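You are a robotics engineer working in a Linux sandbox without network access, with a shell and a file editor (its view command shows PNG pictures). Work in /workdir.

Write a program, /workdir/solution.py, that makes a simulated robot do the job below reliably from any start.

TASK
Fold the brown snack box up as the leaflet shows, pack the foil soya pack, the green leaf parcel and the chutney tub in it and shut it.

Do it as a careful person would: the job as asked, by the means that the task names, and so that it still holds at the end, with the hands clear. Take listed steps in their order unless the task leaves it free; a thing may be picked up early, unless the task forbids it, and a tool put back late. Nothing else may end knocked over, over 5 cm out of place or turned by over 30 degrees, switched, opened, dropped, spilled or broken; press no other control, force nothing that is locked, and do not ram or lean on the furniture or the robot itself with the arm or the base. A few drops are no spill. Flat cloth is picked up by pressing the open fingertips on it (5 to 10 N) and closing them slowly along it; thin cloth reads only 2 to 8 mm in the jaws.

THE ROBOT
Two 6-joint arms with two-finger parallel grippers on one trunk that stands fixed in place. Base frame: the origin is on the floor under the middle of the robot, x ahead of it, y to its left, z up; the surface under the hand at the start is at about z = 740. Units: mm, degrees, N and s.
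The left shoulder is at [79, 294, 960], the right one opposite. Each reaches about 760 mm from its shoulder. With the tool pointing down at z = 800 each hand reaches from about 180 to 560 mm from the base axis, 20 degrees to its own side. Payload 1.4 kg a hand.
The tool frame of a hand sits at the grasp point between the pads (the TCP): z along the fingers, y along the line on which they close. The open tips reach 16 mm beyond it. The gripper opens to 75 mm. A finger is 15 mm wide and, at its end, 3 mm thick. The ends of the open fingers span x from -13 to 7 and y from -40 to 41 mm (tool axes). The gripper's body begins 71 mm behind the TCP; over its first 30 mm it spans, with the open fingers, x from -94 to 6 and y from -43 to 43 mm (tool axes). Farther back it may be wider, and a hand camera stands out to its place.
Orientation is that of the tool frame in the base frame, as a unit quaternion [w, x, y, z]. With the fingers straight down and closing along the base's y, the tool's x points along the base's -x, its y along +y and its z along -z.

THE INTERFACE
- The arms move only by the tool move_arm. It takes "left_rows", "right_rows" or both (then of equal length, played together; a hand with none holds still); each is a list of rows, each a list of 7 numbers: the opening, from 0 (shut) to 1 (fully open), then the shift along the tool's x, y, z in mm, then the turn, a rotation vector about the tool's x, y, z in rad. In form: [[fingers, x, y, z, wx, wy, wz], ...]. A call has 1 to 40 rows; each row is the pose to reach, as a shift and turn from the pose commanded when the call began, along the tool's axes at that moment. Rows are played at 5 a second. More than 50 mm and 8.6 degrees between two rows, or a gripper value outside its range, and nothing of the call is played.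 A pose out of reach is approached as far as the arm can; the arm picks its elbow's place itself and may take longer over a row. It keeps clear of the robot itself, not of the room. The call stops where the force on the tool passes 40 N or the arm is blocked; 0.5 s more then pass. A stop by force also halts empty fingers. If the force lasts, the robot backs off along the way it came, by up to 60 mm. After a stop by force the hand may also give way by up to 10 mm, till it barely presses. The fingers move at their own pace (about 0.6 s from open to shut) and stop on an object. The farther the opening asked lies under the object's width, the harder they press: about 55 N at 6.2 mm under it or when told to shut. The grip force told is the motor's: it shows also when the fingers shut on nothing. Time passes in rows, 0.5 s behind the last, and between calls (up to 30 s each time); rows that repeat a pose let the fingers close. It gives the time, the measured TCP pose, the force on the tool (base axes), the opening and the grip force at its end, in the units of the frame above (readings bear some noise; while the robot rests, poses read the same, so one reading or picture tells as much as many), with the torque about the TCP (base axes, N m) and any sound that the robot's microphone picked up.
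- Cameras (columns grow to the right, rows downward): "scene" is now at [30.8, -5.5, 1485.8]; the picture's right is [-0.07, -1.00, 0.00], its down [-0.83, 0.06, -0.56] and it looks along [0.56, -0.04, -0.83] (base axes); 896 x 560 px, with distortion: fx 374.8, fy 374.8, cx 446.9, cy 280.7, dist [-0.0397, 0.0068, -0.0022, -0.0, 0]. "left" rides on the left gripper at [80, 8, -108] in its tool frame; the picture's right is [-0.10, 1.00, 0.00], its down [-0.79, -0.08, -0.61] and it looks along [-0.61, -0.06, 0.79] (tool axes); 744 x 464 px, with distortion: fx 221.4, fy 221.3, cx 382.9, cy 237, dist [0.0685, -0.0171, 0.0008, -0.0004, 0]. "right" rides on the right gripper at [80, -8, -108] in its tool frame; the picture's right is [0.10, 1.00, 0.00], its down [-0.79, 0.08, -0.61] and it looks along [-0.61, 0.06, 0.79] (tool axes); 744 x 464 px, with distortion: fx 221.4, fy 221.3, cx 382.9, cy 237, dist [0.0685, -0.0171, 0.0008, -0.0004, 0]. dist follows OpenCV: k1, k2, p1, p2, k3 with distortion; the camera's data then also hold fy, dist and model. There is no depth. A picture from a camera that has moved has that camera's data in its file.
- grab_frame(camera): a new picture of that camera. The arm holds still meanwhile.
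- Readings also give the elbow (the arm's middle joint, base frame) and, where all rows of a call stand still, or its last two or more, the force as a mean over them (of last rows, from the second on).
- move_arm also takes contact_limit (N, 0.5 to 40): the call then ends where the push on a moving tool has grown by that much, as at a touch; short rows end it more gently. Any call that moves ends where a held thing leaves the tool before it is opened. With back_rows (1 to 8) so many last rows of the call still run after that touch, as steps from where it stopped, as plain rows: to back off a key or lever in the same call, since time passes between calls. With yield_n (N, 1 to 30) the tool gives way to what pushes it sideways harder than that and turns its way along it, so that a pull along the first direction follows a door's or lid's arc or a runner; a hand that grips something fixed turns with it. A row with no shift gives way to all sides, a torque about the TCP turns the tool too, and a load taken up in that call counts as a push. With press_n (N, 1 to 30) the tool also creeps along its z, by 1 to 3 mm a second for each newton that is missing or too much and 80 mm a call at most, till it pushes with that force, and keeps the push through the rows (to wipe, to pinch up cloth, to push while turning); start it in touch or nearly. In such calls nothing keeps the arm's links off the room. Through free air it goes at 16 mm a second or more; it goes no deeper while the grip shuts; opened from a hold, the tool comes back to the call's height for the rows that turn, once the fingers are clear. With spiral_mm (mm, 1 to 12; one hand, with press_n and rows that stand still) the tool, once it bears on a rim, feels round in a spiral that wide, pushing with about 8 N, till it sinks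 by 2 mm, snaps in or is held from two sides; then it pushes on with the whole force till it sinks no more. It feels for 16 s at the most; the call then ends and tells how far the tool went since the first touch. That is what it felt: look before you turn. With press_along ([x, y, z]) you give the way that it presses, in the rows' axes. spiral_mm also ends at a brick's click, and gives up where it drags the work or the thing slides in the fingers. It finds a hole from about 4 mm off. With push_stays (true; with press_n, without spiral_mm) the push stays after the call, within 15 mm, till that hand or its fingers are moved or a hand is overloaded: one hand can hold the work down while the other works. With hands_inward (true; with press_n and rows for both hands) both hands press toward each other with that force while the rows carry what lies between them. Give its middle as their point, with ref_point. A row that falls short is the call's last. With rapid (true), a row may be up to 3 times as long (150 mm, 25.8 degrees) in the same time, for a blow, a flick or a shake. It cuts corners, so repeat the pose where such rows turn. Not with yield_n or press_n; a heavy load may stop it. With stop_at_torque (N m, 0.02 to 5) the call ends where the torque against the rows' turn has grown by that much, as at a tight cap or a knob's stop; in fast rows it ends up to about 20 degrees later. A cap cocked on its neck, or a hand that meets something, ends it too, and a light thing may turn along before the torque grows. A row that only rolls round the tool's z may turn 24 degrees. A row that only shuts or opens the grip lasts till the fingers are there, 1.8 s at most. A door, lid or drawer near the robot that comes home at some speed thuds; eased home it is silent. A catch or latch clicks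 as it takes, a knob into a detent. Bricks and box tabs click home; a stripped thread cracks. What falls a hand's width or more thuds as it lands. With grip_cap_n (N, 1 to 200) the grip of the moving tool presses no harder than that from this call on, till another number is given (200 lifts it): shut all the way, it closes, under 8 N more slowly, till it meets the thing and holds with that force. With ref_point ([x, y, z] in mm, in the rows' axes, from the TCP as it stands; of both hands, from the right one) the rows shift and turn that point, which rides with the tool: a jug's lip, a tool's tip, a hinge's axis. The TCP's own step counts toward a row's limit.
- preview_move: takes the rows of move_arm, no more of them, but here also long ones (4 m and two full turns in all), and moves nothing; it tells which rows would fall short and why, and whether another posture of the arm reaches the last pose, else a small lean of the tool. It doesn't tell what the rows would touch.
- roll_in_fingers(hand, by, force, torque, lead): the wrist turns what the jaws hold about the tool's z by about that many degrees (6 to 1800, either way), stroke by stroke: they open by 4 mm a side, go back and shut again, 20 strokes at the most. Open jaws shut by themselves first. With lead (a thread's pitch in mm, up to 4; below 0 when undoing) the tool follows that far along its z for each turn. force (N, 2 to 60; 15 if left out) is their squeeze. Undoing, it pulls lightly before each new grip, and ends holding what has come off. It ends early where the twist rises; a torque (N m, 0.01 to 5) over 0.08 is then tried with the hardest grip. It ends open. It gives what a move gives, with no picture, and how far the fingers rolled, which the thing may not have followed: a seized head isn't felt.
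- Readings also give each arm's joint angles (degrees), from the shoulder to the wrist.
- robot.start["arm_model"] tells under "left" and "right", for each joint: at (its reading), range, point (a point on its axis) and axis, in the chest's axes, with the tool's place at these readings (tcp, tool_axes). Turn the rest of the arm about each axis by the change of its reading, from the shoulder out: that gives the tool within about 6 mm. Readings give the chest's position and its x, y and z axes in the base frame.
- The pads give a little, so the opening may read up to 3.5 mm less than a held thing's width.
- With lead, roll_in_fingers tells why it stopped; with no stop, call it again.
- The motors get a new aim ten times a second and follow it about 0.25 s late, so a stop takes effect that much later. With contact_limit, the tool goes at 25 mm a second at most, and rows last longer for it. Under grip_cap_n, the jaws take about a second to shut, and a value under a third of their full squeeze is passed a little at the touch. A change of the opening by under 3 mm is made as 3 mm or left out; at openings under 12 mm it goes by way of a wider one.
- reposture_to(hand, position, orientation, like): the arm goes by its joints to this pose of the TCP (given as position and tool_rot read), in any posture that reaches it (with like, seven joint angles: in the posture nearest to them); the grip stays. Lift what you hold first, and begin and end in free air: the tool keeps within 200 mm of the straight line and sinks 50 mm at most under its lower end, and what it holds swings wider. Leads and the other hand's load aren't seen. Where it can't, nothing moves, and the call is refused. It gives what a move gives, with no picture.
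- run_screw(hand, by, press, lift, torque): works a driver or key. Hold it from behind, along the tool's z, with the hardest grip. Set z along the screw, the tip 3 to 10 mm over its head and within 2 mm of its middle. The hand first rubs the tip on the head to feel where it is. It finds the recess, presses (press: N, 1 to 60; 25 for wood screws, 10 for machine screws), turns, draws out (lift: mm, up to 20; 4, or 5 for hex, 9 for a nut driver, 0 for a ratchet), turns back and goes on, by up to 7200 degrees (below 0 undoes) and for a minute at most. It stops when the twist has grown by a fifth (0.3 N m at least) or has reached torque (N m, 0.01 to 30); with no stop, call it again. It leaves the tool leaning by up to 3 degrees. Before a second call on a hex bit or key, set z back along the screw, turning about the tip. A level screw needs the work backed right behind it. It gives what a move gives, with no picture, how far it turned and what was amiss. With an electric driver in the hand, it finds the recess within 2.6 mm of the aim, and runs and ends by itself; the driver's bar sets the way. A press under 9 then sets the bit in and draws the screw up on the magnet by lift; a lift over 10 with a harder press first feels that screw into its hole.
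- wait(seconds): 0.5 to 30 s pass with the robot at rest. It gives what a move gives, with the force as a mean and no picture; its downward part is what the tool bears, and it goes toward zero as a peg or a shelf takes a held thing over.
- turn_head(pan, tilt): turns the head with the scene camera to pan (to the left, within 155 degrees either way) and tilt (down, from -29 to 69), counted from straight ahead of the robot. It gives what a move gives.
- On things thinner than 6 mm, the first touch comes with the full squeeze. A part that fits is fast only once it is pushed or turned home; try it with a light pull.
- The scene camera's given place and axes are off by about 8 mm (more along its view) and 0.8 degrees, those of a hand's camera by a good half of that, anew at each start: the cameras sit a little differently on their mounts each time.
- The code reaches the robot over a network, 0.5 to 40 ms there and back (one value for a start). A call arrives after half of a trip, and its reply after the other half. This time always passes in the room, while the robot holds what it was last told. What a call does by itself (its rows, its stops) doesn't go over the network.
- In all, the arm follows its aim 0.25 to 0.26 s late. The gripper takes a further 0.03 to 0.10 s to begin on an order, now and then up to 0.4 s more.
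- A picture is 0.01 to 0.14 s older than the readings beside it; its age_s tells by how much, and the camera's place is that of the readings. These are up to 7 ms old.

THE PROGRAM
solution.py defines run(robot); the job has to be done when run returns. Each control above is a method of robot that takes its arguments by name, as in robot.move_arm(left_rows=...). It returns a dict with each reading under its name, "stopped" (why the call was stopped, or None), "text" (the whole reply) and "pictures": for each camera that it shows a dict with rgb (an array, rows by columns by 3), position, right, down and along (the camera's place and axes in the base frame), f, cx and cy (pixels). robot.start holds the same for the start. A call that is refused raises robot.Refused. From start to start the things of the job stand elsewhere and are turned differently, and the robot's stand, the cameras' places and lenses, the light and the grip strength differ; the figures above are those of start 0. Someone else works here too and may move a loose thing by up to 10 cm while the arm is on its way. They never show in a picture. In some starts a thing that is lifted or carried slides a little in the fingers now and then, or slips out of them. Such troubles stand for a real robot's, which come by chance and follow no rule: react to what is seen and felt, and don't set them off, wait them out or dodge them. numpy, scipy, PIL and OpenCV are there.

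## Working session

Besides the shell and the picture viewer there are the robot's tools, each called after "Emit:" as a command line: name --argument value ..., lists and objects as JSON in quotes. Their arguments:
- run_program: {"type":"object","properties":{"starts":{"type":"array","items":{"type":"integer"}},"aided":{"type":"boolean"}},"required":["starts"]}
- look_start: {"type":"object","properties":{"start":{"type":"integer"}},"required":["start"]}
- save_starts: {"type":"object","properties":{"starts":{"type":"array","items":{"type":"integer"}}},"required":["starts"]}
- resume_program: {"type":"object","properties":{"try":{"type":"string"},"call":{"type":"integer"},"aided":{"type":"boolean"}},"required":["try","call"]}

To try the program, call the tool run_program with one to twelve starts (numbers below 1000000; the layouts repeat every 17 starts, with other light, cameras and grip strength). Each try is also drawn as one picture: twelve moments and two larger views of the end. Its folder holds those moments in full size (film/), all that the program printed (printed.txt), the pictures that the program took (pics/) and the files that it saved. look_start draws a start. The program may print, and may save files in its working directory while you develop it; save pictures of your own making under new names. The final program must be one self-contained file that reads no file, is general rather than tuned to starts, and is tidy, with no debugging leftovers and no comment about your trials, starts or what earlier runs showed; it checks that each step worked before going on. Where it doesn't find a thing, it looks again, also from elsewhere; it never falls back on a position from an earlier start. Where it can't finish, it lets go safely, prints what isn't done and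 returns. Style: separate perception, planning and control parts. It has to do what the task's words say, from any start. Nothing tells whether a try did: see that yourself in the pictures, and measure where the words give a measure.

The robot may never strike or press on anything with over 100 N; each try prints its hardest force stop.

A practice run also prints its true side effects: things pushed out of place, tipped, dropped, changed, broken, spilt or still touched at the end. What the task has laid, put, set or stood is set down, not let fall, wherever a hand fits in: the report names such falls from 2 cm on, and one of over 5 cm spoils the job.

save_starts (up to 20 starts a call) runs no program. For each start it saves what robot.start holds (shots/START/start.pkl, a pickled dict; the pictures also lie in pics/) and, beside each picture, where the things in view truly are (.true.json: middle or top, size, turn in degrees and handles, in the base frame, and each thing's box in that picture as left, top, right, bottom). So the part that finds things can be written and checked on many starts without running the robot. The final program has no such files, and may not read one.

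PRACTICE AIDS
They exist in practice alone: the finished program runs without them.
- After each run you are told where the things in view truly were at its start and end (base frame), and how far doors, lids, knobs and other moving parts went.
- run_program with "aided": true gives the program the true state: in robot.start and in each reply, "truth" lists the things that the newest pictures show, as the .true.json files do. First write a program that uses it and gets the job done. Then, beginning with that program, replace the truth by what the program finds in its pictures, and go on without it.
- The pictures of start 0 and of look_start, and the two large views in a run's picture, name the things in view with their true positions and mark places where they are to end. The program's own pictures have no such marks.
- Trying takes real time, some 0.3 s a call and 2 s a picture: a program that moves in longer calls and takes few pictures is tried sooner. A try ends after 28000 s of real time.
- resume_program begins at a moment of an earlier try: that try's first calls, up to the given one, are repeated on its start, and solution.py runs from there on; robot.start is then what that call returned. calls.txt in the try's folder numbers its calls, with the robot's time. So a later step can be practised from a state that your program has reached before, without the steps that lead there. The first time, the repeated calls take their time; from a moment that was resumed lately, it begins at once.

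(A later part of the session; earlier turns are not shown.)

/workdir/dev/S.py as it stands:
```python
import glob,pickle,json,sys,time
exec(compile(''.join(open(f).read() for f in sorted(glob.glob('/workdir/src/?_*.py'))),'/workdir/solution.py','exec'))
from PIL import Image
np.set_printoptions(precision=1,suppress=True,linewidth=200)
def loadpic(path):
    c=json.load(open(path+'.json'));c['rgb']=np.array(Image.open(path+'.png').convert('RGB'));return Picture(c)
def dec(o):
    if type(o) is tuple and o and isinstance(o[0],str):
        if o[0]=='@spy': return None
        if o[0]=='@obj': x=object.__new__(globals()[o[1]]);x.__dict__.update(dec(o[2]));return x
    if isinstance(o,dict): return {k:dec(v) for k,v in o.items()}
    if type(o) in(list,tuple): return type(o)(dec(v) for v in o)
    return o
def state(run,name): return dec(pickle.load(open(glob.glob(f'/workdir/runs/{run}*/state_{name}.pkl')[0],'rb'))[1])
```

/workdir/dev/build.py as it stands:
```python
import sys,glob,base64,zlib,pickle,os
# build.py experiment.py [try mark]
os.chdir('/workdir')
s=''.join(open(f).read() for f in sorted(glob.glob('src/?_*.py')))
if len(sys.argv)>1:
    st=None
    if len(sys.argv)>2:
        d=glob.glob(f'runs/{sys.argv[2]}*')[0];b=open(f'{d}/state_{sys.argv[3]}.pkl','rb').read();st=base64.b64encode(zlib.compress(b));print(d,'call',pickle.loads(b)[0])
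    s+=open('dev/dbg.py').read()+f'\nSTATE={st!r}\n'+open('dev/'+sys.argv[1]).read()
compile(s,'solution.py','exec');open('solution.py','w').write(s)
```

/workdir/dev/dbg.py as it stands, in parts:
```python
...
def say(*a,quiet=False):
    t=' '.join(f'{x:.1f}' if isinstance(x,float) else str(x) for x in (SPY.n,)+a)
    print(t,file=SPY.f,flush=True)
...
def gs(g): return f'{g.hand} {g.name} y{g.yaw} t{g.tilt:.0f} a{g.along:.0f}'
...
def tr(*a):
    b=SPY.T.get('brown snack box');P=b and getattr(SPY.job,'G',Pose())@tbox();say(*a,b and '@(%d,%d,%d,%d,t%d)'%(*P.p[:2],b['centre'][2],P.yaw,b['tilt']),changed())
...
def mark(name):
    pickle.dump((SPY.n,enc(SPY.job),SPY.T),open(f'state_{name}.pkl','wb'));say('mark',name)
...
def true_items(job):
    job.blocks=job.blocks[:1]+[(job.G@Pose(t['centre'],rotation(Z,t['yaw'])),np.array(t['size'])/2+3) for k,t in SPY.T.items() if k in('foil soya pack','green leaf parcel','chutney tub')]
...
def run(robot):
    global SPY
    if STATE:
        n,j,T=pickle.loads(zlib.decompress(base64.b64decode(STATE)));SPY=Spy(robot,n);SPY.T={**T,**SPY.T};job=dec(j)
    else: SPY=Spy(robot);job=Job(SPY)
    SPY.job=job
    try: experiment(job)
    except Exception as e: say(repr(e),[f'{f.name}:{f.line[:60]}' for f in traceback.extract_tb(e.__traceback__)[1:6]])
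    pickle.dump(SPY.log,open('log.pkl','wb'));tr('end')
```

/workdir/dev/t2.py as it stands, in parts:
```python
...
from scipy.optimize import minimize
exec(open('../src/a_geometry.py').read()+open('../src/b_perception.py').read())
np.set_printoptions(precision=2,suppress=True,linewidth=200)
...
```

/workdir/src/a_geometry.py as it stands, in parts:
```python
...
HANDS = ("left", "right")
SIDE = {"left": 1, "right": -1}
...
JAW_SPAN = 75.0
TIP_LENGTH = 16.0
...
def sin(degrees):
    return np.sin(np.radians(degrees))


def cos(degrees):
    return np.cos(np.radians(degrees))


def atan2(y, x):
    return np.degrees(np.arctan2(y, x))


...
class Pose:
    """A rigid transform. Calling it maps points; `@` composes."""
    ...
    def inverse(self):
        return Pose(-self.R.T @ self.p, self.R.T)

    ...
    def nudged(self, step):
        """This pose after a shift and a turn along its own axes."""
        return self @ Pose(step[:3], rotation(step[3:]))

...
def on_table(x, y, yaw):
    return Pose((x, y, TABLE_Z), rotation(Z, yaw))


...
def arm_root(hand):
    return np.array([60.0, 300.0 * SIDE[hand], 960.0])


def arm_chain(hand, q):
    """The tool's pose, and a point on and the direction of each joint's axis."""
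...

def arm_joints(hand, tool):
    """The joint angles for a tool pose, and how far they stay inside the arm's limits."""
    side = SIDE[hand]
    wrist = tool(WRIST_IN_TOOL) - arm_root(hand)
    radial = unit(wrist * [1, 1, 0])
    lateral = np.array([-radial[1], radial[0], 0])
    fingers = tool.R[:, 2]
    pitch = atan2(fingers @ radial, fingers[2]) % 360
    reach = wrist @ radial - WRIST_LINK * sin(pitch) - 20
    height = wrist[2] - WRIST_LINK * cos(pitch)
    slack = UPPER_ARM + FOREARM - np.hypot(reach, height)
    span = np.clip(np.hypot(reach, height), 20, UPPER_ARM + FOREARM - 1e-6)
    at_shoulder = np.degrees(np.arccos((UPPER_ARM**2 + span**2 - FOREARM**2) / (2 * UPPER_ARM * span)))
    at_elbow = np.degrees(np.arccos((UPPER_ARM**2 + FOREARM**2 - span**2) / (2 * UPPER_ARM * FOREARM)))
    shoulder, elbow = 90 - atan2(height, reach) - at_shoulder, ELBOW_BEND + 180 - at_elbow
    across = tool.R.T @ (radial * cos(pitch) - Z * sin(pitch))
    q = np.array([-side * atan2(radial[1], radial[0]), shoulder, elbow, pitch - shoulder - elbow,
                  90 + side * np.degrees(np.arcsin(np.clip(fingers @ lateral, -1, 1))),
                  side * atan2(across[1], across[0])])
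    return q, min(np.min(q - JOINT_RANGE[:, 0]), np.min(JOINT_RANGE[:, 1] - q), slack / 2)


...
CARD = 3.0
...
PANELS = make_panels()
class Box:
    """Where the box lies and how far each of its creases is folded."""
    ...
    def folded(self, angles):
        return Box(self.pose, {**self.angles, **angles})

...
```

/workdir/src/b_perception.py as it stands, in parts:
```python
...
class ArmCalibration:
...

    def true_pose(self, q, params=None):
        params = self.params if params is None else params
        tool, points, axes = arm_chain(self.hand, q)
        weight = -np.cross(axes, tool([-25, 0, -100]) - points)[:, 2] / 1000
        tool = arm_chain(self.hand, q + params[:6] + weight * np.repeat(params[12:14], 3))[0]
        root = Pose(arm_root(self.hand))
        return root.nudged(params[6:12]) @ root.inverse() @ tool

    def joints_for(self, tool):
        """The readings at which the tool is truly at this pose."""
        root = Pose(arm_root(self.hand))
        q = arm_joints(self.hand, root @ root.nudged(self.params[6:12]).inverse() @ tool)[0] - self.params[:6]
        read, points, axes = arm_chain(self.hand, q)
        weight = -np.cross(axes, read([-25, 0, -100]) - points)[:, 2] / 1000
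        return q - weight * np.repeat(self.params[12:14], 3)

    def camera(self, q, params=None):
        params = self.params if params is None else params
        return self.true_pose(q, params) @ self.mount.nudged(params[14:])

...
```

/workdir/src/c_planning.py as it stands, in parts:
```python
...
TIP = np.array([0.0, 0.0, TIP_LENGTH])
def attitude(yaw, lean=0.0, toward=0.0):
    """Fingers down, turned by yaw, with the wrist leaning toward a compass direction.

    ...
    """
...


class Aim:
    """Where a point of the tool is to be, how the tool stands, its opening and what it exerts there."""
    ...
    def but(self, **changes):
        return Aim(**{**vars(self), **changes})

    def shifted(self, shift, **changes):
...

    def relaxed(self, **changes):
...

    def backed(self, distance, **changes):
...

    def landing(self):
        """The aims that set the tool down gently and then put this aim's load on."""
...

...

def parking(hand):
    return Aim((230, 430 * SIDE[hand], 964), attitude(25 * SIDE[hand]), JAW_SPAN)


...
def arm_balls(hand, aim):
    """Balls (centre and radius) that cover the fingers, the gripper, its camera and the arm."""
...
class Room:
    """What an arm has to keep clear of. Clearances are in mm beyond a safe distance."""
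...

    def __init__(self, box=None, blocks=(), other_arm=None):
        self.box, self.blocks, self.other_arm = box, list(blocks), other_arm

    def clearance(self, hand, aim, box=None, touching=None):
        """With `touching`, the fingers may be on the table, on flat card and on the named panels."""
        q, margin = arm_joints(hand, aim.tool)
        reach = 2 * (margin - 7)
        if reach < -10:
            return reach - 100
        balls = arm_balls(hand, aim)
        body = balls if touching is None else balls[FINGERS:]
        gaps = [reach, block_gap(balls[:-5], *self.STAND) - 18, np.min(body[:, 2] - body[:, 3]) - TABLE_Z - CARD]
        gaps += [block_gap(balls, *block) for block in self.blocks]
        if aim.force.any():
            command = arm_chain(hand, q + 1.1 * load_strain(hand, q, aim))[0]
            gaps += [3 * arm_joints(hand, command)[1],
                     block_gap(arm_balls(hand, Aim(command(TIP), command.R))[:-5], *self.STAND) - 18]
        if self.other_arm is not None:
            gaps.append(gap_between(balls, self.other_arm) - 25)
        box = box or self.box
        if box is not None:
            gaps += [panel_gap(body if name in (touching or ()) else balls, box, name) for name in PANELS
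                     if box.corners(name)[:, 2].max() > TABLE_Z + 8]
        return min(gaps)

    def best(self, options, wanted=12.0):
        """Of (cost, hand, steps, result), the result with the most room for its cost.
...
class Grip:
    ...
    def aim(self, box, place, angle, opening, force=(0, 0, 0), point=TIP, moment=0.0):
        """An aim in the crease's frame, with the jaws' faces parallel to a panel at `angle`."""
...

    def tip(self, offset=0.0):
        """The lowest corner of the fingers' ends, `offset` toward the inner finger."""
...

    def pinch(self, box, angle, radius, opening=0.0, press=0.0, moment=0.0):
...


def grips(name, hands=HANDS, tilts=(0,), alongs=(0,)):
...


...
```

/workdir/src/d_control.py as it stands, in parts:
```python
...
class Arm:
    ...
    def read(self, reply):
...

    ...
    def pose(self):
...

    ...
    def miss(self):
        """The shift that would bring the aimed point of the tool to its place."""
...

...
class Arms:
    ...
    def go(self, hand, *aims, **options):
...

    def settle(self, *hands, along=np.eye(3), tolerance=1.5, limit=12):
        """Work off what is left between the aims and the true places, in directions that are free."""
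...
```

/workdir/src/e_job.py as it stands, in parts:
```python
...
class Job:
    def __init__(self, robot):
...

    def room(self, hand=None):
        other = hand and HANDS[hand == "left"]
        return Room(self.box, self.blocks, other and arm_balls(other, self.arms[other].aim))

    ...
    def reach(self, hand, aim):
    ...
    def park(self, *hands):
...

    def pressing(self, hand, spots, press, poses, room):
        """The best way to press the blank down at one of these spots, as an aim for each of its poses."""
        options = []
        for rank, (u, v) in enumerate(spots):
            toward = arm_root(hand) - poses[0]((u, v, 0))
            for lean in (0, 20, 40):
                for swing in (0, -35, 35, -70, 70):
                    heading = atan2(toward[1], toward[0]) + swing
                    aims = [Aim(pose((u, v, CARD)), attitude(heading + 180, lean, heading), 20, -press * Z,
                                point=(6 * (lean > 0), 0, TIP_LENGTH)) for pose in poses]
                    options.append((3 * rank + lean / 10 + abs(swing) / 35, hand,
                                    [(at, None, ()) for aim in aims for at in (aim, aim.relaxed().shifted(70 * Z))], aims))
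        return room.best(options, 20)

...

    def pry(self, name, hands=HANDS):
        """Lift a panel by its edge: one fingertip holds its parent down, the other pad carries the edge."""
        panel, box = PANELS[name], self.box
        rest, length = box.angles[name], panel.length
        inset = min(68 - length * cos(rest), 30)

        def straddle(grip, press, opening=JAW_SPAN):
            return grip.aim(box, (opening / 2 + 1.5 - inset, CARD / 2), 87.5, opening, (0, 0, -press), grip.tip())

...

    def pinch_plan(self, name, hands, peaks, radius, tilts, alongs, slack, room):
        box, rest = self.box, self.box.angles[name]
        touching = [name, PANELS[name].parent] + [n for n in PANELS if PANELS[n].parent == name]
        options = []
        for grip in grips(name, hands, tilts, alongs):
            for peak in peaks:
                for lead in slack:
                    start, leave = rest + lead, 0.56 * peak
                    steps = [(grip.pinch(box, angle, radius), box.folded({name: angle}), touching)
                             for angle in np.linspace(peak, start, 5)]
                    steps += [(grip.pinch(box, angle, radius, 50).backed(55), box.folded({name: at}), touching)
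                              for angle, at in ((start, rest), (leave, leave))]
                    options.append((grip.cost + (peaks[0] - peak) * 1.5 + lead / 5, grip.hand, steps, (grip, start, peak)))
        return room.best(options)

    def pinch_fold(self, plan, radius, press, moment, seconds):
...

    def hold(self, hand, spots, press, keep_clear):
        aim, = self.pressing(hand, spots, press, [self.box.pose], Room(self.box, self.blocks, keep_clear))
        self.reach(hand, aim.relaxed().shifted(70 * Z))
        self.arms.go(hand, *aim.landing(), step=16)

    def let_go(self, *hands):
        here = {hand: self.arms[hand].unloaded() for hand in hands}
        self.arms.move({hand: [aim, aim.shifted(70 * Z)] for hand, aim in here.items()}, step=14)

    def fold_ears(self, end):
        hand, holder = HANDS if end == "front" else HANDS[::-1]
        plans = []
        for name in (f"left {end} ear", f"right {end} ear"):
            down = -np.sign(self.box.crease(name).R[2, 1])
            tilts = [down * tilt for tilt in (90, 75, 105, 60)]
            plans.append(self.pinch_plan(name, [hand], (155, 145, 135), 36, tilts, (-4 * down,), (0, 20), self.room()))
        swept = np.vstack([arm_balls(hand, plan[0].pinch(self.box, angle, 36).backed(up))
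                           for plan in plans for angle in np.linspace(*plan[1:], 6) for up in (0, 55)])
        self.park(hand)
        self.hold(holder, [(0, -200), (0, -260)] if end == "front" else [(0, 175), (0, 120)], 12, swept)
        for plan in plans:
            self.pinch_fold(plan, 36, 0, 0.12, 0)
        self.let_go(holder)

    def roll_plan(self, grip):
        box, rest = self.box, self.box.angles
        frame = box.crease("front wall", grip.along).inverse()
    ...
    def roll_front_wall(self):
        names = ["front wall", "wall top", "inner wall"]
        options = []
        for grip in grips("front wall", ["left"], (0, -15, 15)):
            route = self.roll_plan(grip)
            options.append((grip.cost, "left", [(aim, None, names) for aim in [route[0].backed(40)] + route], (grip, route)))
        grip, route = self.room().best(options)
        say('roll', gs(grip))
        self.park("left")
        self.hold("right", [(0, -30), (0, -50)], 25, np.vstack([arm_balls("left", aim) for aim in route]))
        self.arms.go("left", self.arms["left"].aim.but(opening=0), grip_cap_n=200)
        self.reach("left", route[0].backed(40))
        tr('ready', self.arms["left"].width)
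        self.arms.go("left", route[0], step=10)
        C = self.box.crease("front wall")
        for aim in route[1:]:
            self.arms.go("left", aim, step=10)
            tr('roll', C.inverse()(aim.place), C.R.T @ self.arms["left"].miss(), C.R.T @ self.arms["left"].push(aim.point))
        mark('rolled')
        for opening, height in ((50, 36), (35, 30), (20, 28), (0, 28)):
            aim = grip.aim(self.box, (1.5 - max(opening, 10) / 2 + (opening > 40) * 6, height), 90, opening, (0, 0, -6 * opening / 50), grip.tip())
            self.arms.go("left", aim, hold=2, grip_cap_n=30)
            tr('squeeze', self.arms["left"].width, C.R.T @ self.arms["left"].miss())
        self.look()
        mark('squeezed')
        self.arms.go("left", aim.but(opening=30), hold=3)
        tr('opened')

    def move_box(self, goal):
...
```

View /workdir/pics/m0.png

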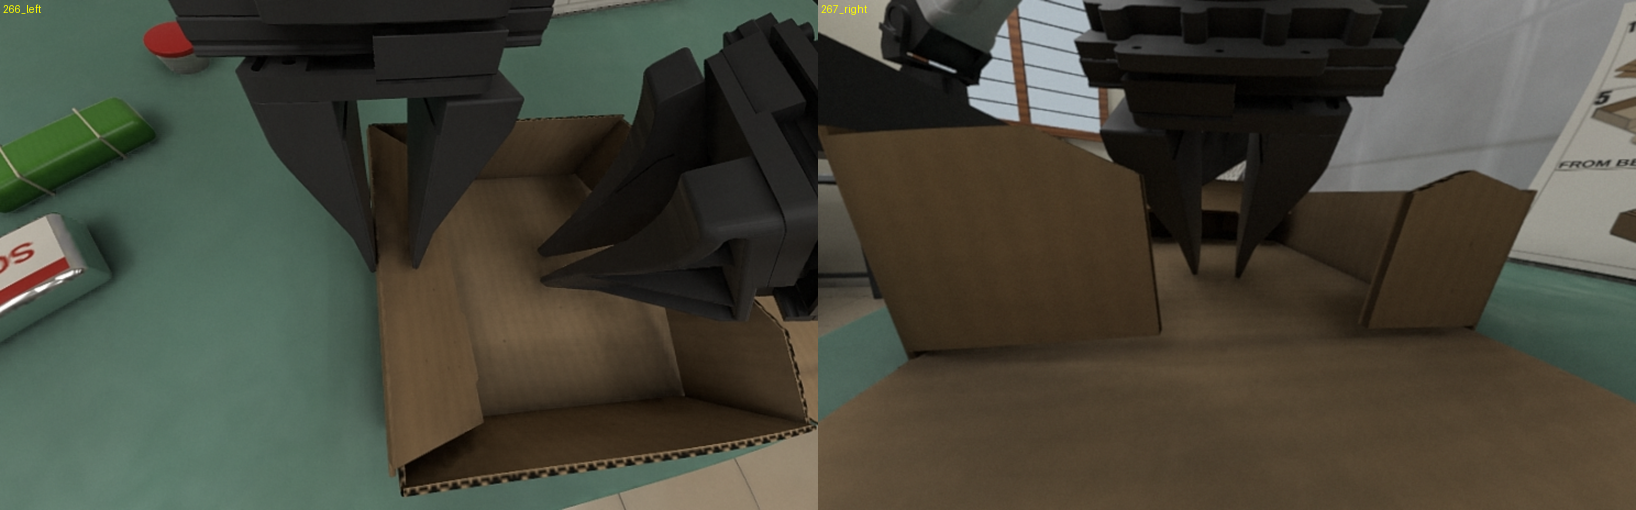

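```bash
cd /workdir; python - <<'E'
s=open('src/e_job.py').read()
a=s.index("    def pinch_plan")
s=s[:a]+'''    def crease_over(self, name, hands=HANDS, inset=46):
        box = self.box

        def stroke(grip, lean, opening, push=0):
            return grip.aim(box, (-inset, CARD), 90 + lean, opening, (-push, 0, -27), grip.tip(opening / 2 + 1.5))

        options = [(grip.cost * 2 + (45 - lean) / 3, grip.hand,
                    [(stroke(grip, 0, JAW_SPAN), None, [name]), (stroke(grip, 0, JAW_SPAN).backed(70), None, [name]),
                     (stroke(grip, lean, 45, 4), None, [name]), (stroke(grip, lean, 10), None, [name])], (grip, lean))
                   for grip in grips(name, hands, (0, -12, 12, -24, 24), (0, -35, 35)) for lean in (45, 38, 32)]
        grip, lean = self.room().best(options)
        say('over', gs(grip), lean)
        hand, arm, crease = grip.hand, self.arms[grip.hand], box.crease(name)
        self.park(HANDS[hand == "left"])
        self.reach(hand, stroke(grip, 0, JAW_SPAN).backed(72))
        self.arms.settle(hand, along=crease.R[:, 0])
        self.arms.go(hand, *stroke(grip, 0, JAW_SPAN).landing(), step=14, grip_cap_n=25)
        self.arms.go(hand, *[stroke(grip, share * lean, JAW_SPAN - 22 * share, 3 * share) for share in np.linspace(0, 1, 8)[1:]])
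        tr('leaned', arm.width, crease.R.T @ arm.miss())
        self.arms.go(hand, *[stroke(grip, lean, opening, min(5, opening / 6)) for opening in (46, 39, 32, 25, 18, 12, 7)])
        tr('over', arm.width, crease.R.T @ arm.miss())
        back = [stroke(grip, lean, opening).relaxed().shifted(5 * Z) for opening in (20, 35, 50, 65)]
        with suppress(Slipped):
            self.arms.go(hand, arm.aim.but(force=-12 * Z))
        self.arms.go(hand, *back, stroke(grip, 10, JAW_SPAN).backed(8), stroke(grip, 10, JAW_SPAN).backed(72))
        self.look()

    def squeeze_ear(self, name, hand):
        box = self.box
        down = -np.sign(box.crease(name).R[2, 1])
        touching = [name, PANELS[name].parent]

        def route(grip):
            def pushing(angle, radius, opening, force):
                return grip.aim(box, (radius * cos(angle), CARD / 2 + radius * sin(angle)), 180, opening,
                                (-force * sin(angle), 0, force * cos(angle)), (0, -grip.inner * opening / 2, TIP_LENGTH))

            sweep = [pushing(angle, 32, 60, max(0, angle) / 70) for angle in np.linspace(box.angles[name] - 35, 130, 9)]
            return sweep + [pushing(150, 34, 30, 1), pushing(170, 36, 14, 0), pushing(172, 36, 7, 0)]

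        options = [(grip.cost, hand, [(aim, None, touching) for aim in route(grip) + [route(grip)[0].backed(50)]], grip)
                   for grip in grips(name, [hand], [down * tilt for tilt in (90, 75, 105, 60, 120)], (-10 * down,))]
        grip = self.room(hand).best(options)
        say('squeeze', gs(grip))
        aims = route(grip)
        self.reach(hand, aims[0].backed(50))
        self.arms.go(hand, *aims[:-3], step=14, grip_cap_n=20)
        tr('swept', box.crease(name).R.T @ self.arms[hand].miss())
        self.arms.go(hand, *aims[-3:], hold=2)
        tr('squeezed', self.arms[hand].width, box.crease(name).R.T @ self.arms[hand].miss())
        self.arms.go(hand, aims[-3].relaxed(), aims[-4].relaxed(), aims[-5].relaxed(), aims[-5].relaxed().shifted(50 * Z))
        self.look()

'''+s[a:]
open('src/e_job.py','w').write(s)
E
cat > dev/x6.py <<'E'
Job.look=true_look
def experiment(job):
    true_items(job)
    job.crease_over('right side');job.crease_over('left side');mark('over')
    job.park('left','right')
    job.hold('right',[(0,-200)],14,None)
    job.squeeze_ear('left front ear','left');job.squeeze_ear('right front ear','left')
    job.let_go('right');job.park('right')
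    job.hold('left',[(0,175)],14,None)
    job.squeeze_ear('left back ear','right');job.squeeze_ear('right back ear','right')
    job.let_go('left');mark('ears')
    job.pry('inner wall',['left']);mark('pry1')
    job.roll_front_wall()
E
cd dev; python build.py x6.py 028 moved
```

```text
runs/028_start6 call 139
```

Emit:
resume_program --try "028_start6" --call 139 --aided true

```text
start 6: the program ran to its end; ended at 356 s after 48 calls; force stops 0; side effects: snack box inner is still touched; picture: runs/032_start6/film.png
truly, at the start (base frame, mm): brown snack box middle [414.0, -35.0, 741.0], turned 146.0 degrees; foil soya pack middle [343.0, 250.0, 750.0], turned 120.0 degrees; brown snack box inside top [413.0, -37.0, 743.0], turned 146.0 degrees; green leaf parcel middle [519.0, 263.0, 750.0], turned 127.0 degrees; chutney tub middle [639.0, 199.0, 750.0], turned -158.0 degrees; brown snack box right back ear middle [254.0, -69.0, 741.0], turned to 0.0 degrees (shut 90.0, open 0.0); brown snack box right side middle [321.0, 29.0, 741.0], turned to 0.0 degrees (shut 90.0, open 0.0); brown snack box back wall middle [347.0, -133.0, 741.0], turned to -0.0 degrees (shut 90.0, open 0.0); brown snack box right lid wing middle [197.0, -171.0, 741.0], turned to 0.0 degrees (shut 90.0, open 0.0); brown snack box right front ear middle [387.0, 126.0, 741.0], turned to -0.0 degrees (shut 90.0, open 0.0); brown snack box lid middle [284.0, -226.0, 741.0], turned to -0.0 degrees (shut 90.0, open 0.0); brown snack box left back ear middle [441.0, -196.0, 741.0], turned to 0.0 degrees (shut 90.0, open 0.0); brown snack box front wall middle [481.0, 62.0, 741.0], turned to -0.0 degrees (shut 90.0, open 0.0); brown snack box left side middle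 [507.0, -99.0, 741.0], turned to -0.0 degrees (shut 90.0, open 0.0); brown snack box left lid wing middle [366.0, -287.0, 741.0], turned to 0.0 degrees (shut 90.0, open 0.0); brown snack box wall top middle [498.0, 87.0, 741.0], turned to -0.0 degrees (shut 90.0, open 0.0)
truly, at the end (base frame, mm): brown snack box middle [363.0, -40.0, 742.0], turned 176.0 degrees; foil soya pack middle [343.0, 250.0, 750.0], turned 120.0 degrees; brown snack box inside top [363.0, -42.0, 743.0], turned 176.0 degrees; green leaf parcel middle [519.0, 263.0, 750.0], turned 127.0 degrees; chutney tub middle [639.0, 199.0, 750.0], turned -158.0 degrees; brown snack box inner wall middle [376.0, 137.0, 741.0], turned to 0.2 degrees (shut 90.0, open 0.0); brown snack box wall top middle [374.0, 108.0, 741.0], turned to -0.2 degrees (shut 90.0, open 0.0); brown snack box front wall middle [372.0, 78.0, 742.0], turned to 0.0 degrees (shut 90.0, open 0.0); brown snack box left back ear middle [441.0, -164.0, 768.0], turned to 3.0 degrees (shut 90.0, open 0.0); brown snack box right front ear middle [285.0, 84.0, 768.0], turned to 0.8 degrees (shut 90.0, open 0.0); brown snack box left front ear middle [460.0, 70.0, 768.0], turned to 1.0 degrees (shut 90.0, open 0.0); brown snack box left side middle [451.0, -47.0, 768.0], turned to 85.0 degrees (shut 90.0, open 0.0); brown snack box back wall middle [354.0, -158.0, 742.0], turned to -0.1 degrees (shut 90.0, open 0.0); brown snack box left lid wing middle [448.0, -282.0, 742.0], turned to 0.0 degrees (shut 90.0, open 0.0); brown snack box right side middle [276.0, -34.0, 768.0], turned to 88.7 degrees (shut 90.0, open 0.0); brown snack box lid middle [345.0, -271.0, 741.0], turned to 0.1 degrees (shut 90.0, open 0.0)
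truly, parts that move: brown snack box right back ear turns from 90 (shut) to 0 (open) degrees: 0 at the start, -31.3 to 0 on the way, -18.6 at the end; brown snack box right side turns from 90 (shut) to 0 (open) degrees: 0 at the start, 0 to 149.4 on the way, 88.7 at the end; brown snack box back wall turns from 90 (shut) to 0 (open) degrees: -0 at the start, -0.5 to -0 on the way, -0.1 at the end; brown snack box right lid wing turns from 90 (shut) to 0 (open) degrees: 0 at the start, 0 to 0 on the way, 0 at the end; brown snack box right front ear turns from 90 (shut) to 0 (open) degrees: -0 at the start, -31.2 to 0.9 on the way, 0.8 at the end; brown snack box lid turns from 90 (shut) to 0 (open) degrees: -0 at the start, -0 to 0.4 on the way, 0.1 at the end; brown snack box left back ear turns from 90 (shut) to 0 (open) degrees: 0 at the start, -19.7 to 3.1 on the way, 3 at the end; brown snack box front wall turns from 90 (shut) to 0 (open) degrees: -0 at the start, -0.2 to 0.1 on the way, 0 at the end
```

```bash
bash /workdir/dev/L
```

```text
/workdir/runs/032_start6
139 over right right side y-90 t-12 a0 32
144 leaned 52.8 [-1.8 -2.1  1.1] @(381,-32,741,-5,t0) RS=103 LS=80 RFE=-18 RBE=-18
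145 over 15.6 [-15.2  -2.1  -4. ] @(381,-32,741,-5,t0) RS=149 RFE=-31 RBE=-31
149 look @(389,-34,742,-6,t0) RS=89 RFE=-18 RBE=-19
149 over right left side y90 t0 a-35 45
152 leaned 52.0 [ 5.  -1.6  7. ] @(390,-34,741,-6,t0) LS=113
153 over 19.0 [-6.1 -2.1 -1.3] @(389,-34,741,-6,t0) LS=146 LFE=-20 LBE=-20
154 ! stopped stopped in row 3 (right hand): the held thing left the tool; the commanded pose is now the measured one
157 look @(377,-30,742,-5,t0) LS=85 LFE=-6 LBE=-6
157 mark over
161 squeeze left left front ear y-90 t120 a-10
163 swept [3.9 6.3 9.7] @(371,-30,742,-4,t0) LS=102 LFE=2
164 squeezed 32.8 [0.4 1.  4.2] @(371,-30,742,-4,t0) LS=103
168 look @(368,-29,742,-3,t0) LS=85
168 squeeze left right front ear y-90 t-105 a10
170 swept [-1.3  2.2 16.1] @(368,-29,742,-3,t0) RS=114 RFE=1
171 squeezed 38.5 [-8.   2.4 13.9] @(368,-29,742,-3,t0) RS=110
175 look @(369,-29,742,-3,t0) RS=89
180 squeeze right left back ear y-90 t-105 a10
182 swept [ 7.9 -5.4 15.2] @(369,-29,742,-3,t0) LS=103 LBE=3
183 squeezed 35.1 [-0.1 -3.6  9.3] @(369,-29,742,-3,t0) 
187 look @(369,-29,742,-3,t0) LS=85
187 AttributeError("'NoneType' object has no attribute 'hand'") ["experiment:job.squeeze_ear('left back ear','right');job.squeeze_ear('ri", "squeeze_ear:say('squeeze', gs(grip))", "gs:def gs(g): return f'{g.hand} {g.name} y{g.yaw} t{g.tilt:.0f}"]
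187 end @(369,-29,742,-3,t0) 
```

```bash
cd /workdir; python - <<'E'
s=open('src/e_job.py').read()
a=s.index("    def squeeze_ear"); b=s.index("    def pinch_plan")
s=s[:a]+s[b:]
s=s.replace("self.pinch_fold(plan, 36, 0, 0.12, 0)","self.pinch_fold(plan, 40, 0, 0.12, 12)").replace("(155, 145, 135), 36,","(162, 155, 145, 135), 40,").replace("angle, 36)","angle, 40)").replace("(-4 * down,)","(-8 * down,)")
a=s.index("        for opening, height in"); b=s.index("        self.look()\n        mark('squeezed')")
s=s[:a]+'''        for press in (12, 16, 20):
            if self.arms["left"].miss()[2] < -6:
                self.arms.go("left", aim.but(force=-press * Z), hold=3)
                tr('press', press, C.R.T @ self.arms["left"].miss())
        for opening, reach, height, press in ((62, 35, 28, 8), (45, 33, 22, 6), (30, 27, 20, 4), (18, 15, 20, 2), (0, 5, 20, 0)):
            aim = grip.aim(self.box, (-reach, height), 90, opening, (0, 0, -press), grip.tip(opening / 2))
            self.arms.go("left", aim, hold=2, grip_cap_n=30)
            tr('squeeze', self.arms["left"].width, C.R.T @ self.arms["left"].miss())
'''+s[b:]
open('src/e_job.py','w').write(s)
E
cat > dev/x6.py <<'E'
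Job.look=true_look
def experiment(job):
    true_items(job)
    job.move_box(on_table(385,-10,-3))
    job.fold_ears('front');job.fold_ears('back');mark('ears')
    job.pry('inner wall',['left']);mark('pry1')
    job.roll_front_wall()
E
cd dev; python build.py x6.py 032 over
```

```text
runs/032_start6 call 157
```

Emit:
resume_program --try "032_start6" --call 157 --aided true

```text
start 6: the program ran to its end; ended at 341 s after 19 calls; force stops 0; side effects: snack box lid is still touched; snack box left front ear is still touched; picture: runs/033_start6/film.png
truly, at the start (base frame, mm): brown snack box middle [414.0, -35.0, 741.0], turned 146.0 degrees; foil soya pack middle [343.0, 250.0, 750.0], turned 120.0 degrees; brown snack box inside top [413.0, -37.0, 743.0], turned 146.0 degrees; green leaf parcel middle [519.0, 263.0, 750.0], turned 127.0 degrees; chutney tub middle [639.0, 199.0, 750.0], turned -158.0 degrees; brown snack box right back ear middle [254.0, -69.0, 741.0], turned to 0.0 degrees (shut 90.0, open 0.0); brown snack box right side middle [321.0, 29.0, 741.0], turned to 0.0 degrees (shut 90.0, open 0.0); brown snack box back wall middle [347.0, -133.0, 741.0], turned to -0.0 degrees (shut 90.0, open 0.0); brown snack box right lid wing middle [197.0, -171.0, 741.0], turned to 0.0 degrees (shut 90.0, open 0.0); brown snack box right front ear middle [387.0, 126.0, 741.0], turned to -0.0 degrees (shut 90.0, open 0.0); brown snack box lid middle [284.0, -226.0, 741.0], turned to -0.0 degrees (shut 90.0, open 0.0); brown snack box left back ear middle [441.0, -196.0, 741.0], turned to 0.0 degrees (shut 90.0, open 0.0); brown snack box front wall middle [481.0, 62.0, 741.0], turned to -0.0 degrees (shut 90.0, open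 0.0); brown snack box left side middle [507.0, -99.0, 741.0], turned to -0.0 degrees (shut 90.0, open 0.0); brown snack box left lid wing middle [366.0, -287.0, 741.0], turned to 0.0 degrees (shut 90.0, open 0.0); brown snack box wall top middle [498.0, 87.0, 741.0], turned to -0.0 degrees (shut 90.0, open 0.0)
truly, at the end (base frame, mm): brown snack box middle [375.0, -24.0, 747.0], turned 175.0 degrees; foil soya pack middle [343.0, 250.0, 750.0], turned 120.0 degrees; brown snack box inside top [375.0, -26.0, 748.0], turned 175.0 degrees; brown snack box left front ear middle [459.0, 30.0, 775.0], turned to 158.9 degrees (shut 90.0, open 0.0); brown snack box lid middle [354.0, -254.0, 741.0], turned to 4.9 degrees (shut 90.0, open 0.0); brown snack box left side middle [464.0, -32.0, 773.0], turned to 84.1 degrees (shut 90.0, open 0.0); brown snack box back wall middle [364.0, -142.0, 744.0], turned to -4.4 degrees (shut 90.0, open 0.0); brown snack box right lid wing middle [252.0, -248.0, 741.0], turned to 0.0 degrees (shut 90.0, open 0.0); brown snack box left lid wing middle [456.0, -267.0, 742.0], turned to 0.0 degrees (shut 90.0, open 0.0); brown snack box front wall middle [385.0, 94.0, 748.0], turned to 0.0 degrees (shut 90.0, open 0.0); brown snack box right back ear middle [268.0, -131.0, 772.0], turned to -18.7 degrees (shut 90.0, open 0.0); brown snack box left back ear middle [457.0, -149.0, 772.0], turned to -6.5 degrees (shut 90.0, open 0.0); brown snack box wall top middle [388.0, 124.0, 748.0], turned to -0.0 degrees (shut 90.0, open 0.0); brown snack box lid flap middle [345.0, -362.0, 741.0], turned to 0.0 degrees (shut 90.0, open 0.0); brown snack box inner wall middle [391.0, 153.0, 748.0], turned to 0.0 degrees (shut 90.0, open 0.0); brown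 snack box right side middle [288.0, -16.0, 773.0], turned to 88.6 degrees (shut 90.0, open 0.0)
truly, parts that move: brown snack box right back ear turns from 90 (shut) to 0 (open) degrees: 0 at the start, -31.3 to 0 on the way, -18.7 at the end; brown snack box right side turns from 90 (shut) to 0 (open) degrees: 0 at the start, 0 to 149.4 on the way, 88.6 at the end; brown snack box back wall turns from 90 (shut) to 0 (open) degrees: -0 at the start, -4.4 to -0 on the way, -4.4 at the end; brown snack box right lid wing turns from 90 (shut) to 0 (open) degrees: 0 at the start, 0 to 0 on the way, 0 at the end; brown snack box right front ear turns from 90 (shut) to 0 (open) degrees: -0 at the start, -31.2 to -0 on the way, -18.4 at the end; brown snack box lid turns from 90 (shut) to 0 (open) degrees: -0 at the start, -0 to 4.9 on the way, 4.9 at the end; brown snack box left back ear turns from 90 (shut) to 0 (open) degrees: 0 at the start, -19.7 to 0 on the way, -6.5 at the end; brown snack box front wall turns from 90 (shut) to 0 (open) degrees: -0 at the start, -0 to 0.1 on the way, 0 at the end
```

```bash
bash /workdir/dev/L
```

```text
/workdir/runs/033_start6
157 move left right side y90 t0 a0
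166 look @(380,-13,742,-4,t0) RS=89 LS=85 RFE=-18 LFE=-6 RBE=-19 LBE=-6
170 pinch left left front ear y-90 t75 a-8 -6.5 162
175 gripped 2.1 @(380,-13,742,-4,t0) 
176 ! left hand out of reach, approached as far as the arm can row 32 (row 32: joint 4 at its end (1 is at the shoulder); short by 4.0 mm and 3.0 degrees)
176 Stopped('left hand out of reach, approached as far as the arm can') ["experiment:job.fold_ears('front');job.fold_ears('back');mark('ears')", 'fold_ears:self.pinch_fold(plan, 40, 0, 0.12, 12)', 'pinch_fold:self.arms.go(hand, *[grip.pinch(box, angle, radius, 0, press', 'go:self.move({hand: aims}, **options)', 'move:self.play({hand: path[1:] + path[-1:] * hold for hand, path ']
176 end @(380,-13,747,-4,t0) LFE=159 BW=-4 LID=5
```

```bash
cd /workdir; python - <<'E'
s=open('src/a_geometry.py').read()
s=s.replace('''def arm_joints(hand, tool):
    """The joint angles for a tool pose, and how far they stay inside the arm's limits."""''','''def arm_joints(hand, tool, offsets=0.0):
    """The joint readings for a tool pose, and how far they stay inside the arm's limits."""''')
s=s.replace("side * atan2(across[1], across[0])])\n","side * atan2(across[1], across[0])]) - offsets\n")
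open('src/a_geometry.py','w').write(s)
s=open('src/b_perception.py').read()
a=s.index("    def joints_for"); b=s.index("    def camera(")
s=s[:a]+'''    def unbent_joints(self, tool):
        """The readings for a true pose of the tool if the arm had no weight, and their margin."""
        root = Pose(arm_root(self.hand))
        return arm_joints(self.hand, root @ root.nudged(self.params[6:12]).inverse() @ tool, self.params[:6])

    def joints_for(self, tool):
        """The readings at which the tool is truly at this pose."""
        q = self.unbent_joints(tool)[0]
        return q - self.sag(q, self.params)

'''+s[b:]
a=s.index("    def true_pose"); b=s.index("        root = Pose(arm_root(self.hand))\n        return root.nudged")
s=s[:a]+'''    def sag(self, q, params):
        tool, points, axes = arm_chain(self.hand, q)
        return -np.cross(axes, tool([-25, 0, -100]) - points)[:, 2] / 1000 * np.repeat(params[12:14], 3)

    def true_pose(self, q, params=None):
        params = self.params if params is None else params
        tool = arm_chain(self.hand, q + params[:6] + self.sag(q, params))[0]
'''+s[b:]
open('src/b_perception.py','w').write(s)
s=open('src/c_planning.py').read()
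s=s.replace('''    def __init__(self, box=None, blocks=(), other_arm=None):
        self.box, self.blocks, self.other_arm = box, list(blocks), other_arm''','''    def __init__(self, calibrations, box=None, blocks=(), other_arm=None):
        self.calibrations, self.box, self.blocks, self.other_arm = calibrations, box, list(blocks), other_arm''')
s=s.replace("        q, margin = arm_joints(hand, aim.tool)\n        reach = 2 * (margin - 7)\n","        q, margin = self.calibrations[hand].unbent_joints(aim.tool)\n        reach = 2 * (margin - 4)\n")
open('src/c_planning.py','w').write(s)
s=open('src/e_job.py').read()
s=s.replace('''    def room(self, hand=None):
        other = hand and HANDS[hand == "left"]
        return Room(self.box, self.blocks, other and arm_balls(other, self.arms[other].aim))''','''    def room(self, hand=None, keep_clear=None):
        if hand:
            other = HANDS[hand == "left"]
            keep_clear = arm_balls(other, self.arms[other].aim)
        return Room({h: self.arms[h].calibration for h in HANDS}, self.box, self.blocks, keep_clear)''')
s=s.replace("Room(self.box, self.blocks, keep_clear)","self.room(keep_clear=keep_clear)").replace("plan, 40, 0, 0.12, 12","plan, 40, 3, 0.1, 12")
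open('src/e_job.py','w').write(s)
E
cd dev; python build.py x6.py 032 over
```

```text
runs/032_start6 call 157
```

Emit:
resume_program --try "032_start6" --call 157 --aided true

```text
start 6: the program ran to its end; ended at 397 s after 38 calls; force stops 0; side effects: none; picture: runs/034_start6/film.png
truly, at the start (base frame, mm): brown snack box middle [414.0, -35.0, 741.0], turned 146.0 degrees; foil soya pack middle [343.0, 250.0, 750.0], turned 120.0 degrees; brown snack box inside top [413.0, -37.0, 743.0], turned 146.0 degrees; green leaf parcel middle [519.0, 263.0, 750.0], turned 127.0 degrees; chutney tub middle [639.0, 199.0, 750.0], turned -158.0 degrees; brown snack box right back ear middle [254.0, -69.0, 741.0], turned to 0.0 degrees (shut 90.0, open 0.0); brown snack box right side middle [321.0, 29.0, 741.0], turned to 0.0 degrees (shut 90.0, open 0.0); brown snack box back wall middle [347.0, -133.0, 741.0], turned to -0.0 degrees (shut 90.0, open 0.0); brown snack box right lid wing middle [197.0, -171.0, 741.0], turned to 0.0 degrees (shut 90.0, open 0.0); brown snack box right front ear middle [387.0, 126.0, 741.0], turned to -0.0 degrees (shut 90.0, open 0.0); brown snack box lid middle [284.0, -226.0, 741.0], turned to -0.0 degrees (shut 90.0, open 0.0); brown snack box left back ear middle [441.0, -196.0, 741.0], turned to 0.0 degrees (shut 90.0, open 0.0); brown snack box front wall middle [481.0, 62.0, 741.0], turned to -0.0 degrees (shut 90.0, open 0.0); brown snack box left side middle [507.0, -99.0, 741.0], turned to -0.0 degrees (shut 90.0, open 0.0); brown snack box left lid wing middle [366.0, -287.0, 741.0], turned to 0.0 degrees (shut 90.0, open 0.0); brown snack box wall top middle [498.0, 87.0, 741.0], turned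 to -0.0 degrees (shut 90.0, open 0.0)
truly, at the end (base frame, mm): brown snack box middle [374.0, -23.0, 742.0], turned 175.0 degrees; foil soya pack middle [343.0, 250.0, 750.0], turned 120.0 degrees; brown snack box inside top [374.0, -25.0, 743.0], turned 175.0 degrees; green leaf parcel middle [519.0, 263.0, 750.0], turned 127.0 degrees; chutney tub middle [639.0, 199.0, 750.0], turned -158.0 degrees; brown snack box right front ear middle [324.0, 69.0, 769.0], turned to 91.1 degrees (shut 90.0, open 0.0); brown snack box front wall middle [384.0, 95.0, 742.0], turned to 0.1 degrees (shut 90.0, open 0.0); brown snack box right side middle [288.0, -16.0, 768.0], turned to 89.0 degrees (shut 90.0, open 0.0); brown snack box left front ear middle [442.0, 62.0, 771.0], turned to 86.0 degrees (shut 90.0, open 0.0); brown snack box wall top middle [387.0, 124.0, 742.0], turned to -0.1 degrees (shut 90.0, open 0.0); brown snack box inner wall middle [390.0, 154.0, 742.0], turned to 0.0 degrees (shut 90.0, open 0.0); brown snack box left side middle [463.0, -31.0, 768.0], turned to 83.7 degrees (shut 90.0, open 0.0); brown snack box right back ear middle [268.0, -130.0, 768.0], turned to -18.6 degrees (shut 90.0, open 0.0); brown snack box back wall middle [364.0, -141.0, 742.0], turned to -0.2 degrees (shut 90.0, open 0.0); brown snack box left back ear middle [456.0, -148.0, 768.0], turned to -6.5 degrees (shut 90.0, open 0.0); brown snack box lid flap middle [345.0, -361.0, 742.0], turned to 0.0 degrees (shut 90.0, open 0.0)
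truly, parts that move: brown snack box right back ear turns from 90 (shut) to 0 (open) degrees: 0 at the start, -18.7 to 0 on the way, -18.6 at the end; brown snack box right side turns from 90 (shut) to 0 (open) degrees: 0 at the start, 0 to 89.6 on the way, 89 at the end; brown snack box back wall turns from 90 (shut) to 0 (open) degrees: -0 at the start, -0.3 to 0.1 on the way, -0.2 at the end; brown snack box right lid wing turns from 90 (shut) to 0 (open) degrees: 0 at the start, 0 to 0 on the way, 0 at the end; brown snack box right front ear turns from 90 (shut) to 0 (open) degrees: -0 at the start, -18.4 to 162.8 on the way, 91.1 at the end; brown snack box lid turns from 90 (shut) to 0 (open) degrees: -0 at the start, -0 to 0.6 on the way, 0.2 at the end; brown snack box left back ear turns from 90 (shut) to 0 (open) degrees: 0 at the start, -6.5 to 0 on the way, -6.5 at the end; brown snack box front wall turns from 90 (shut) to 0 (open) degrees: -0 at the start, -0 to 0.1 on the way, 0.1 at the end
```

```bash
bash /workdir/dev/L
```

```text
/workdir/runs/034_start6
157 move left right side y90 t0 a0
166 look @(380,-12,742,-4,t0) RS=88 LS=85 RFE=-18 LFE=-6 RBE=-19 LBE=-6
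170 pinch left left front ear y-90 t75 a-8 -6.5 155
173 gripped 2.3 @(379,-12,742,-4,t0) 
174 peak [2.6 2.9 6.6] [ 2.5 -1.3  0.9] @(379,-12,742,-4,t0) LFE=155
180 look @(379,-12,742,-4,t0) LFE=86
180 pinch left right front ear y-90 t-90 a8 1.6 162
185 gripped 2.1 @(379,-12,742,-4,t0) RFE=1
186 peak [-0.4  3.8  1.1] [ 2.4 -3.3  0.9] @(379,-12,742,-4,t0) RFE=162
192 look @(379,-12,742,-4,t0) RFE=91
195 TypeError('cannot unpack non-iterable NoneType object') ["experiment:job.fold_ears('front');job.fold_ears('back');mark('ears')", 'fold_ears:self.hold(holder, [(0, -200), (0, -260)] if end == "front" e', 'hold:aim, = self.pressing(hand, spots, press, [self.box.pose], se']
195 end @(379,-12,742,-4,t0) 
```

```bash
cd /workdir/dev; python - <<'E'
s=open('dbg.py').read()
s=s.replace("pickle.dump(SPY.log,open('log.pkl','wb'));tr('end')","pickle.dump(SPY.log,open('log.pkl','wb'));tr('end');mark('end')")
open('dbg.py','w').write(s)
E
python - <<'E'
from S import *
j=state('032','over');j.box=Box(on_table(379,-12,-4),j.box.angles).folded({'left front ear':86,'right front ear':91})
hand='right';plans=[]
for name in ("left back ear","right back ear"):
    down = -np.sign(j.box.crease(name).R[2, 1])
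    plans.append(j.pinch_plan(name, [hand], (162, 155, 145, 135), 40, [down*t for t in(90,75,105,60)], (-8 * down,), (0, 20), j.room()));print(vars(plans[-1][0]),plans[-1][1:])
swept = np.vstack([arm_balls(hand, plan[0].pinch(j.box, angle, 40).backed(up)) for plan in plans for angle in np.linspace(*plan[1:], 6) for up in (0, 55)])
print(swept[swept[:,1].argmax()],j.blocks[1][0].p)
for spot in[(0,175),(0,120)]:
  p=j.box.pose((*spot,3));t=arm_root('left')-p
  for lean in(0,20,40):
    o=[]
    for sw in(0,-35,35,-70,70):
        h=atan2(t[1],t[0])+sw
        aim=Aim(p,attitude(h+180,lean,h),20,-12*Z,point=(6*(lean>0),0,16))
        o+=[(round(j.room().clearance('left',aim,None,())),round(j.room(keep_clear=swept).clearance('left',aim,None,())))]
    print(lean,o)
E
```

```text
{'hand': 'right', 'name': 'left back ear', 'yaw': 90, 'tilt': np.float64(-90.0), 'along': np.float64(8.0), 'inner': np.int64(1), 'cost': np.float64(0.4)} (-6.5, 162)
{'hand': 'right', 'name': 'right back ear', 'yaw': 90, 'tilt': np.float64(60.0), 'along': np.float64(-8.0), 'inner': np.int64(1), 'cost': np.float64(5.4)} (1.3000000000000007, 162)
[378.2 120.7 939.8  36. ] [344.  259.7 750. ]
0 [(32, -58), (17, -80), (30, -36), (17, -86), (25, -60)]
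20 [(33, -55), (42, -47), (29, -65), (33, -43), (20, -69)]
40 [(19, -32), (2, -21), (14, -65), (21, -7), (-24, -84)]
0 [(-2, -83), (-5, -82), (7, -80), (-1, -97), (8, -70)]
20 [(8, -90), (7, -88), (8, -88), (8, -84), (11, -88)]
40 [(13, -66), (2, -60), (-1, -79), (13, -52), (-9, -81)]
```

```bash
cd /workdir; python - <<'E'
s=open('src/e_job.py').read()
a=s.index("    def pressing("); b=s.index("    def pry(")
s=s[:a]+s[b:]
a=s.index("    def hold("); b=s.index("    def let_go")
s=s[:a]+'''    def hold(self, hand, spots, press, keep_clear=None):
        options = []
        for rank, (u, v) in enumerate(spots):
            for lean in (25, 10, 40):
                for swing in (25, 0, 50, -25):
                    for roll in (180, 90, -90):
                        heading = SIDE[hand] * (90 + swing)
                        aim = Aim(self.box.pose((u, v, CARD)), attitude(heading + roll, lean, heading), 14, -press * Z)
                        aim = aim.but(point=lowest_corner(aim))
                        options.append((3 * rank + abs(lean - 25) / 5 + abs(swing - 20) / 20 + 3 * (roll != 180), hand,
                                        [(at, None, ()) for at in (aim, aim.relaxed().shifted(70 * Z))], aim))
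        aim = self.room(keep_clear=keep_clear).best(options, 20)
        self.reach(hand, aim.relaxed().shifted(70 * Z))
        self.arms.go(hand, *aim.landing(), step=16)

'''+s[b:]
a=s.index("        plans = []\n"); b=s.index("        self.let_go(holder)")
s=s[:a]+'''        self.park(hand)
        self.hold(holder, [(0, -230), (0, -280)] if end == "front" else [(0, 175), (0, 120)], 12)
        for name in (f"left {end} ear", f"right {end} ear"):
            down = -np.sign(self.box.crease(name).R[2, 1])
            tilts = [down * tilt for tilt in (90, 75, 105, 60)]
            plan = self.pinch_plan(name, [hand], (162, 155, 145, 135), 40, tilts, (-8 * down,), (0, 20), self.room(hand))
            self.pinch_fold(plan, 40, 3, 0.1, 12 if end == "front" else 0)
'''+s[b:]
open('src/e_job.py','w').write(s)
s=open('src/c_planning.py').read()
s=s.replace('''def parking(hand):''','''def lowest_corner(aim):
    """The corner of the fingers' ends that comes down first."""
    return TIP - np.clip(aim.R[2] * 12, -1, 1) * [6, aim.opening / 2 + 2, 0]


def parking(hand):''')
open('src/c_planning.py','w').write(s)
E
cat > dev/x6.py <<'E'
Job.look=true_look
def experiment(job):
    true_items(job)
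    job.move_box(on_table(395,-15,0))
    job.fold_ears('front');mark('fears');job.fold_ears('back');mark('ears')
    job.pry('inner wall',['left']);mark('pry1')
    job.roll_front_wall()
E
cd dev; python build.py x6.py 032 over
```

```text
runs/032_start6 call 157
```

Emit:
resume_program --try "032_start6" --call 157 --aided true

```text
start 6: the program ran to its end; ended at 473 s after 71 calls; force stops 0; side effects: none; picture: runs/035_start6/film.png
truly, at the start (base frame, mm): brown snack box middle [414.0, -35.0, 741.0], turned 146.0 degrees; foil soya pack middle [343.0, 250.0, 750.0], turned 120.0 degrees; brown snack box inside top [413.0, -37.0, 743.0], turned 146.0 degrees; green leaf parcel middle [519.0, 263.0, 750.0], turned 127.0 degrees; chutney tub middle [639.0, 199.0, 750.0], turned -158.0 degrees; brown snack box right back ear middle [254.0, -69.0, 741.0], turned to 0.0 degrees (shut 90.0, open 0.0); brown snack box right side middle [321.0, 29.0, 741.0], turned to 0.0 degrees (shut 90.0, open 0.0); brown snack box back wall middle [347.0, -133.0, 741.0], turned to -0.0 degrees (shut 90.0, open 0.0); brown snack box right lid wing middle [197.0, -171.0, 741.0], turned to 0.0 degrees (shut 90.0, open 0.0); brown snack box right front ear middle [387.0, 126.0, 741.0], turned to -0.0 degrees (shut 90.0, open 0.0); brown snack box lid middle [284.0, -226.0, 741.0], turned to -0.0 degrees (shut 90.0, open 0.0); brown snack box left back ear middle [441.0, -196.0, 741.0], turned to 0.0 degrees (shut 90.0, open 0.0); brown snack box front wall middle [481.0, 62.0, 741.0], turned to -0.0 degrees (shut 90.0, open 0.0); brown snack box left side middle [507.0, -99.0, 741.0], turned to -0.0 degrees (shut 90.0, open 0.0); brown snack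 box left lid wing middle [366.0, -287.0, 741.0], turned to 0.0 degrees (shut 90.0, open 0.0); brown snack box wall top middle [498.0, 87.0, 741.0], turned to -0.0 degrees (shut 90.0, open 0.0)
truly, at the end (base frame, mm): brown snack box middle [386.0, -26.0, 742.0], turned 178.0 degrees; foil soya pack middle [343.0, 250.0, 750.0], turned 120.0 degrees; brown snack box inside top [386.0, -28.0, 743.0], turned 178.0 degrees; green leaf parcel middle [519.0, 263.0, 750.0], turned 127.0 degrees; chutney tub middle [639.0, 199.0, 750.0], turned -158.0 degrees; brown snack box inner wall middle [392.0, 152.0, 743.0], turned to 3.3 degrees (shut 90.0, open 0.0); brown snack box wall top middle [391.0, 122.0, 742.0], turned to -0.2 degrees (shut 90.0, open 0.0); brown snack box front wall middle [390.0, 92.0, 742.0], turned to -0.0 degrees (shut 90.0, open 0.0); brown snack box right front ear middle [331.0, 64.0, 769.0], turned to 91.1 degrees (shut 90.0, open 0.0); brown snack box left front ear middle [450.0, 65.0, 771.0], turned to 80.2 degrees (shut 90.0, open 0.0); brown snack box right side middle [299.0, -23.0, 768.0], turned to 88.8 degrees (shut 90.0, open 0.0); brown snack box left side middle [475.0, -29.0, 768.0], turned to 83.0 degrees (shut 90.0, open 0.0); brown snack box right back ear middle [325.0, -115.0, 769.0], turned to 83.2 degrees (shut 90.0, open 0.0); brown snack box left back ear middle [443.0, -120.0, 771.0], turned to 82.4 degrees (shut 90.0, open 0.0); brown snack box back wall middle [382.0, -144.0, 742.0], turned to 0.0 degrees (shut 90.0, open 0.0); brown snack box lid flap middle [374.0, -365.0, 742.0], turned to 0.0 degrees (shut 90.0, open 0.0)
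truly, parts that move: brown snack box right back ear turns from 90 (shut) to 0 (open) degrees: 0 at the start, -18.7 to 162.3 on the way, 83.2 at the end; brown snack box right side turns from 90 (shut) to 0 (open) degrees: 0 at the start, 0 to 89.5 on the way, 88.8 at the end; brown snack box back wall turns from 90 (shut) to 0 (open) degrees: -0 at the start, -0.2 to 0.4 on the way, 0 at the end; brown snack box right lid wing turns from 90 (shut) to 0 (open) degrees: 0 at the start, 0 to 0 on the way, 0 at the end; brown snack box right front ear turns from 90 (shut) to 0 (open) degrees: -0 at the start, -18.4 to 162.4 on the way, 91.1 at the end; brown snack box lid turns from 90 (shut) to 0 (open) degrees: -0 at the start, -0 to 0.4 on the way, 0 at the end; brown snack box left back ear turns from 90 (shut) to 0 (open) degrees: 0 at the start, -6.5 to 159.1 on the way, 82.4 at the end; brown snack box front wall turns from 90 (shut) to 0 (open) degrees: -0 at the start, -1.6 to 0.1 on the way, -0 at the end
```

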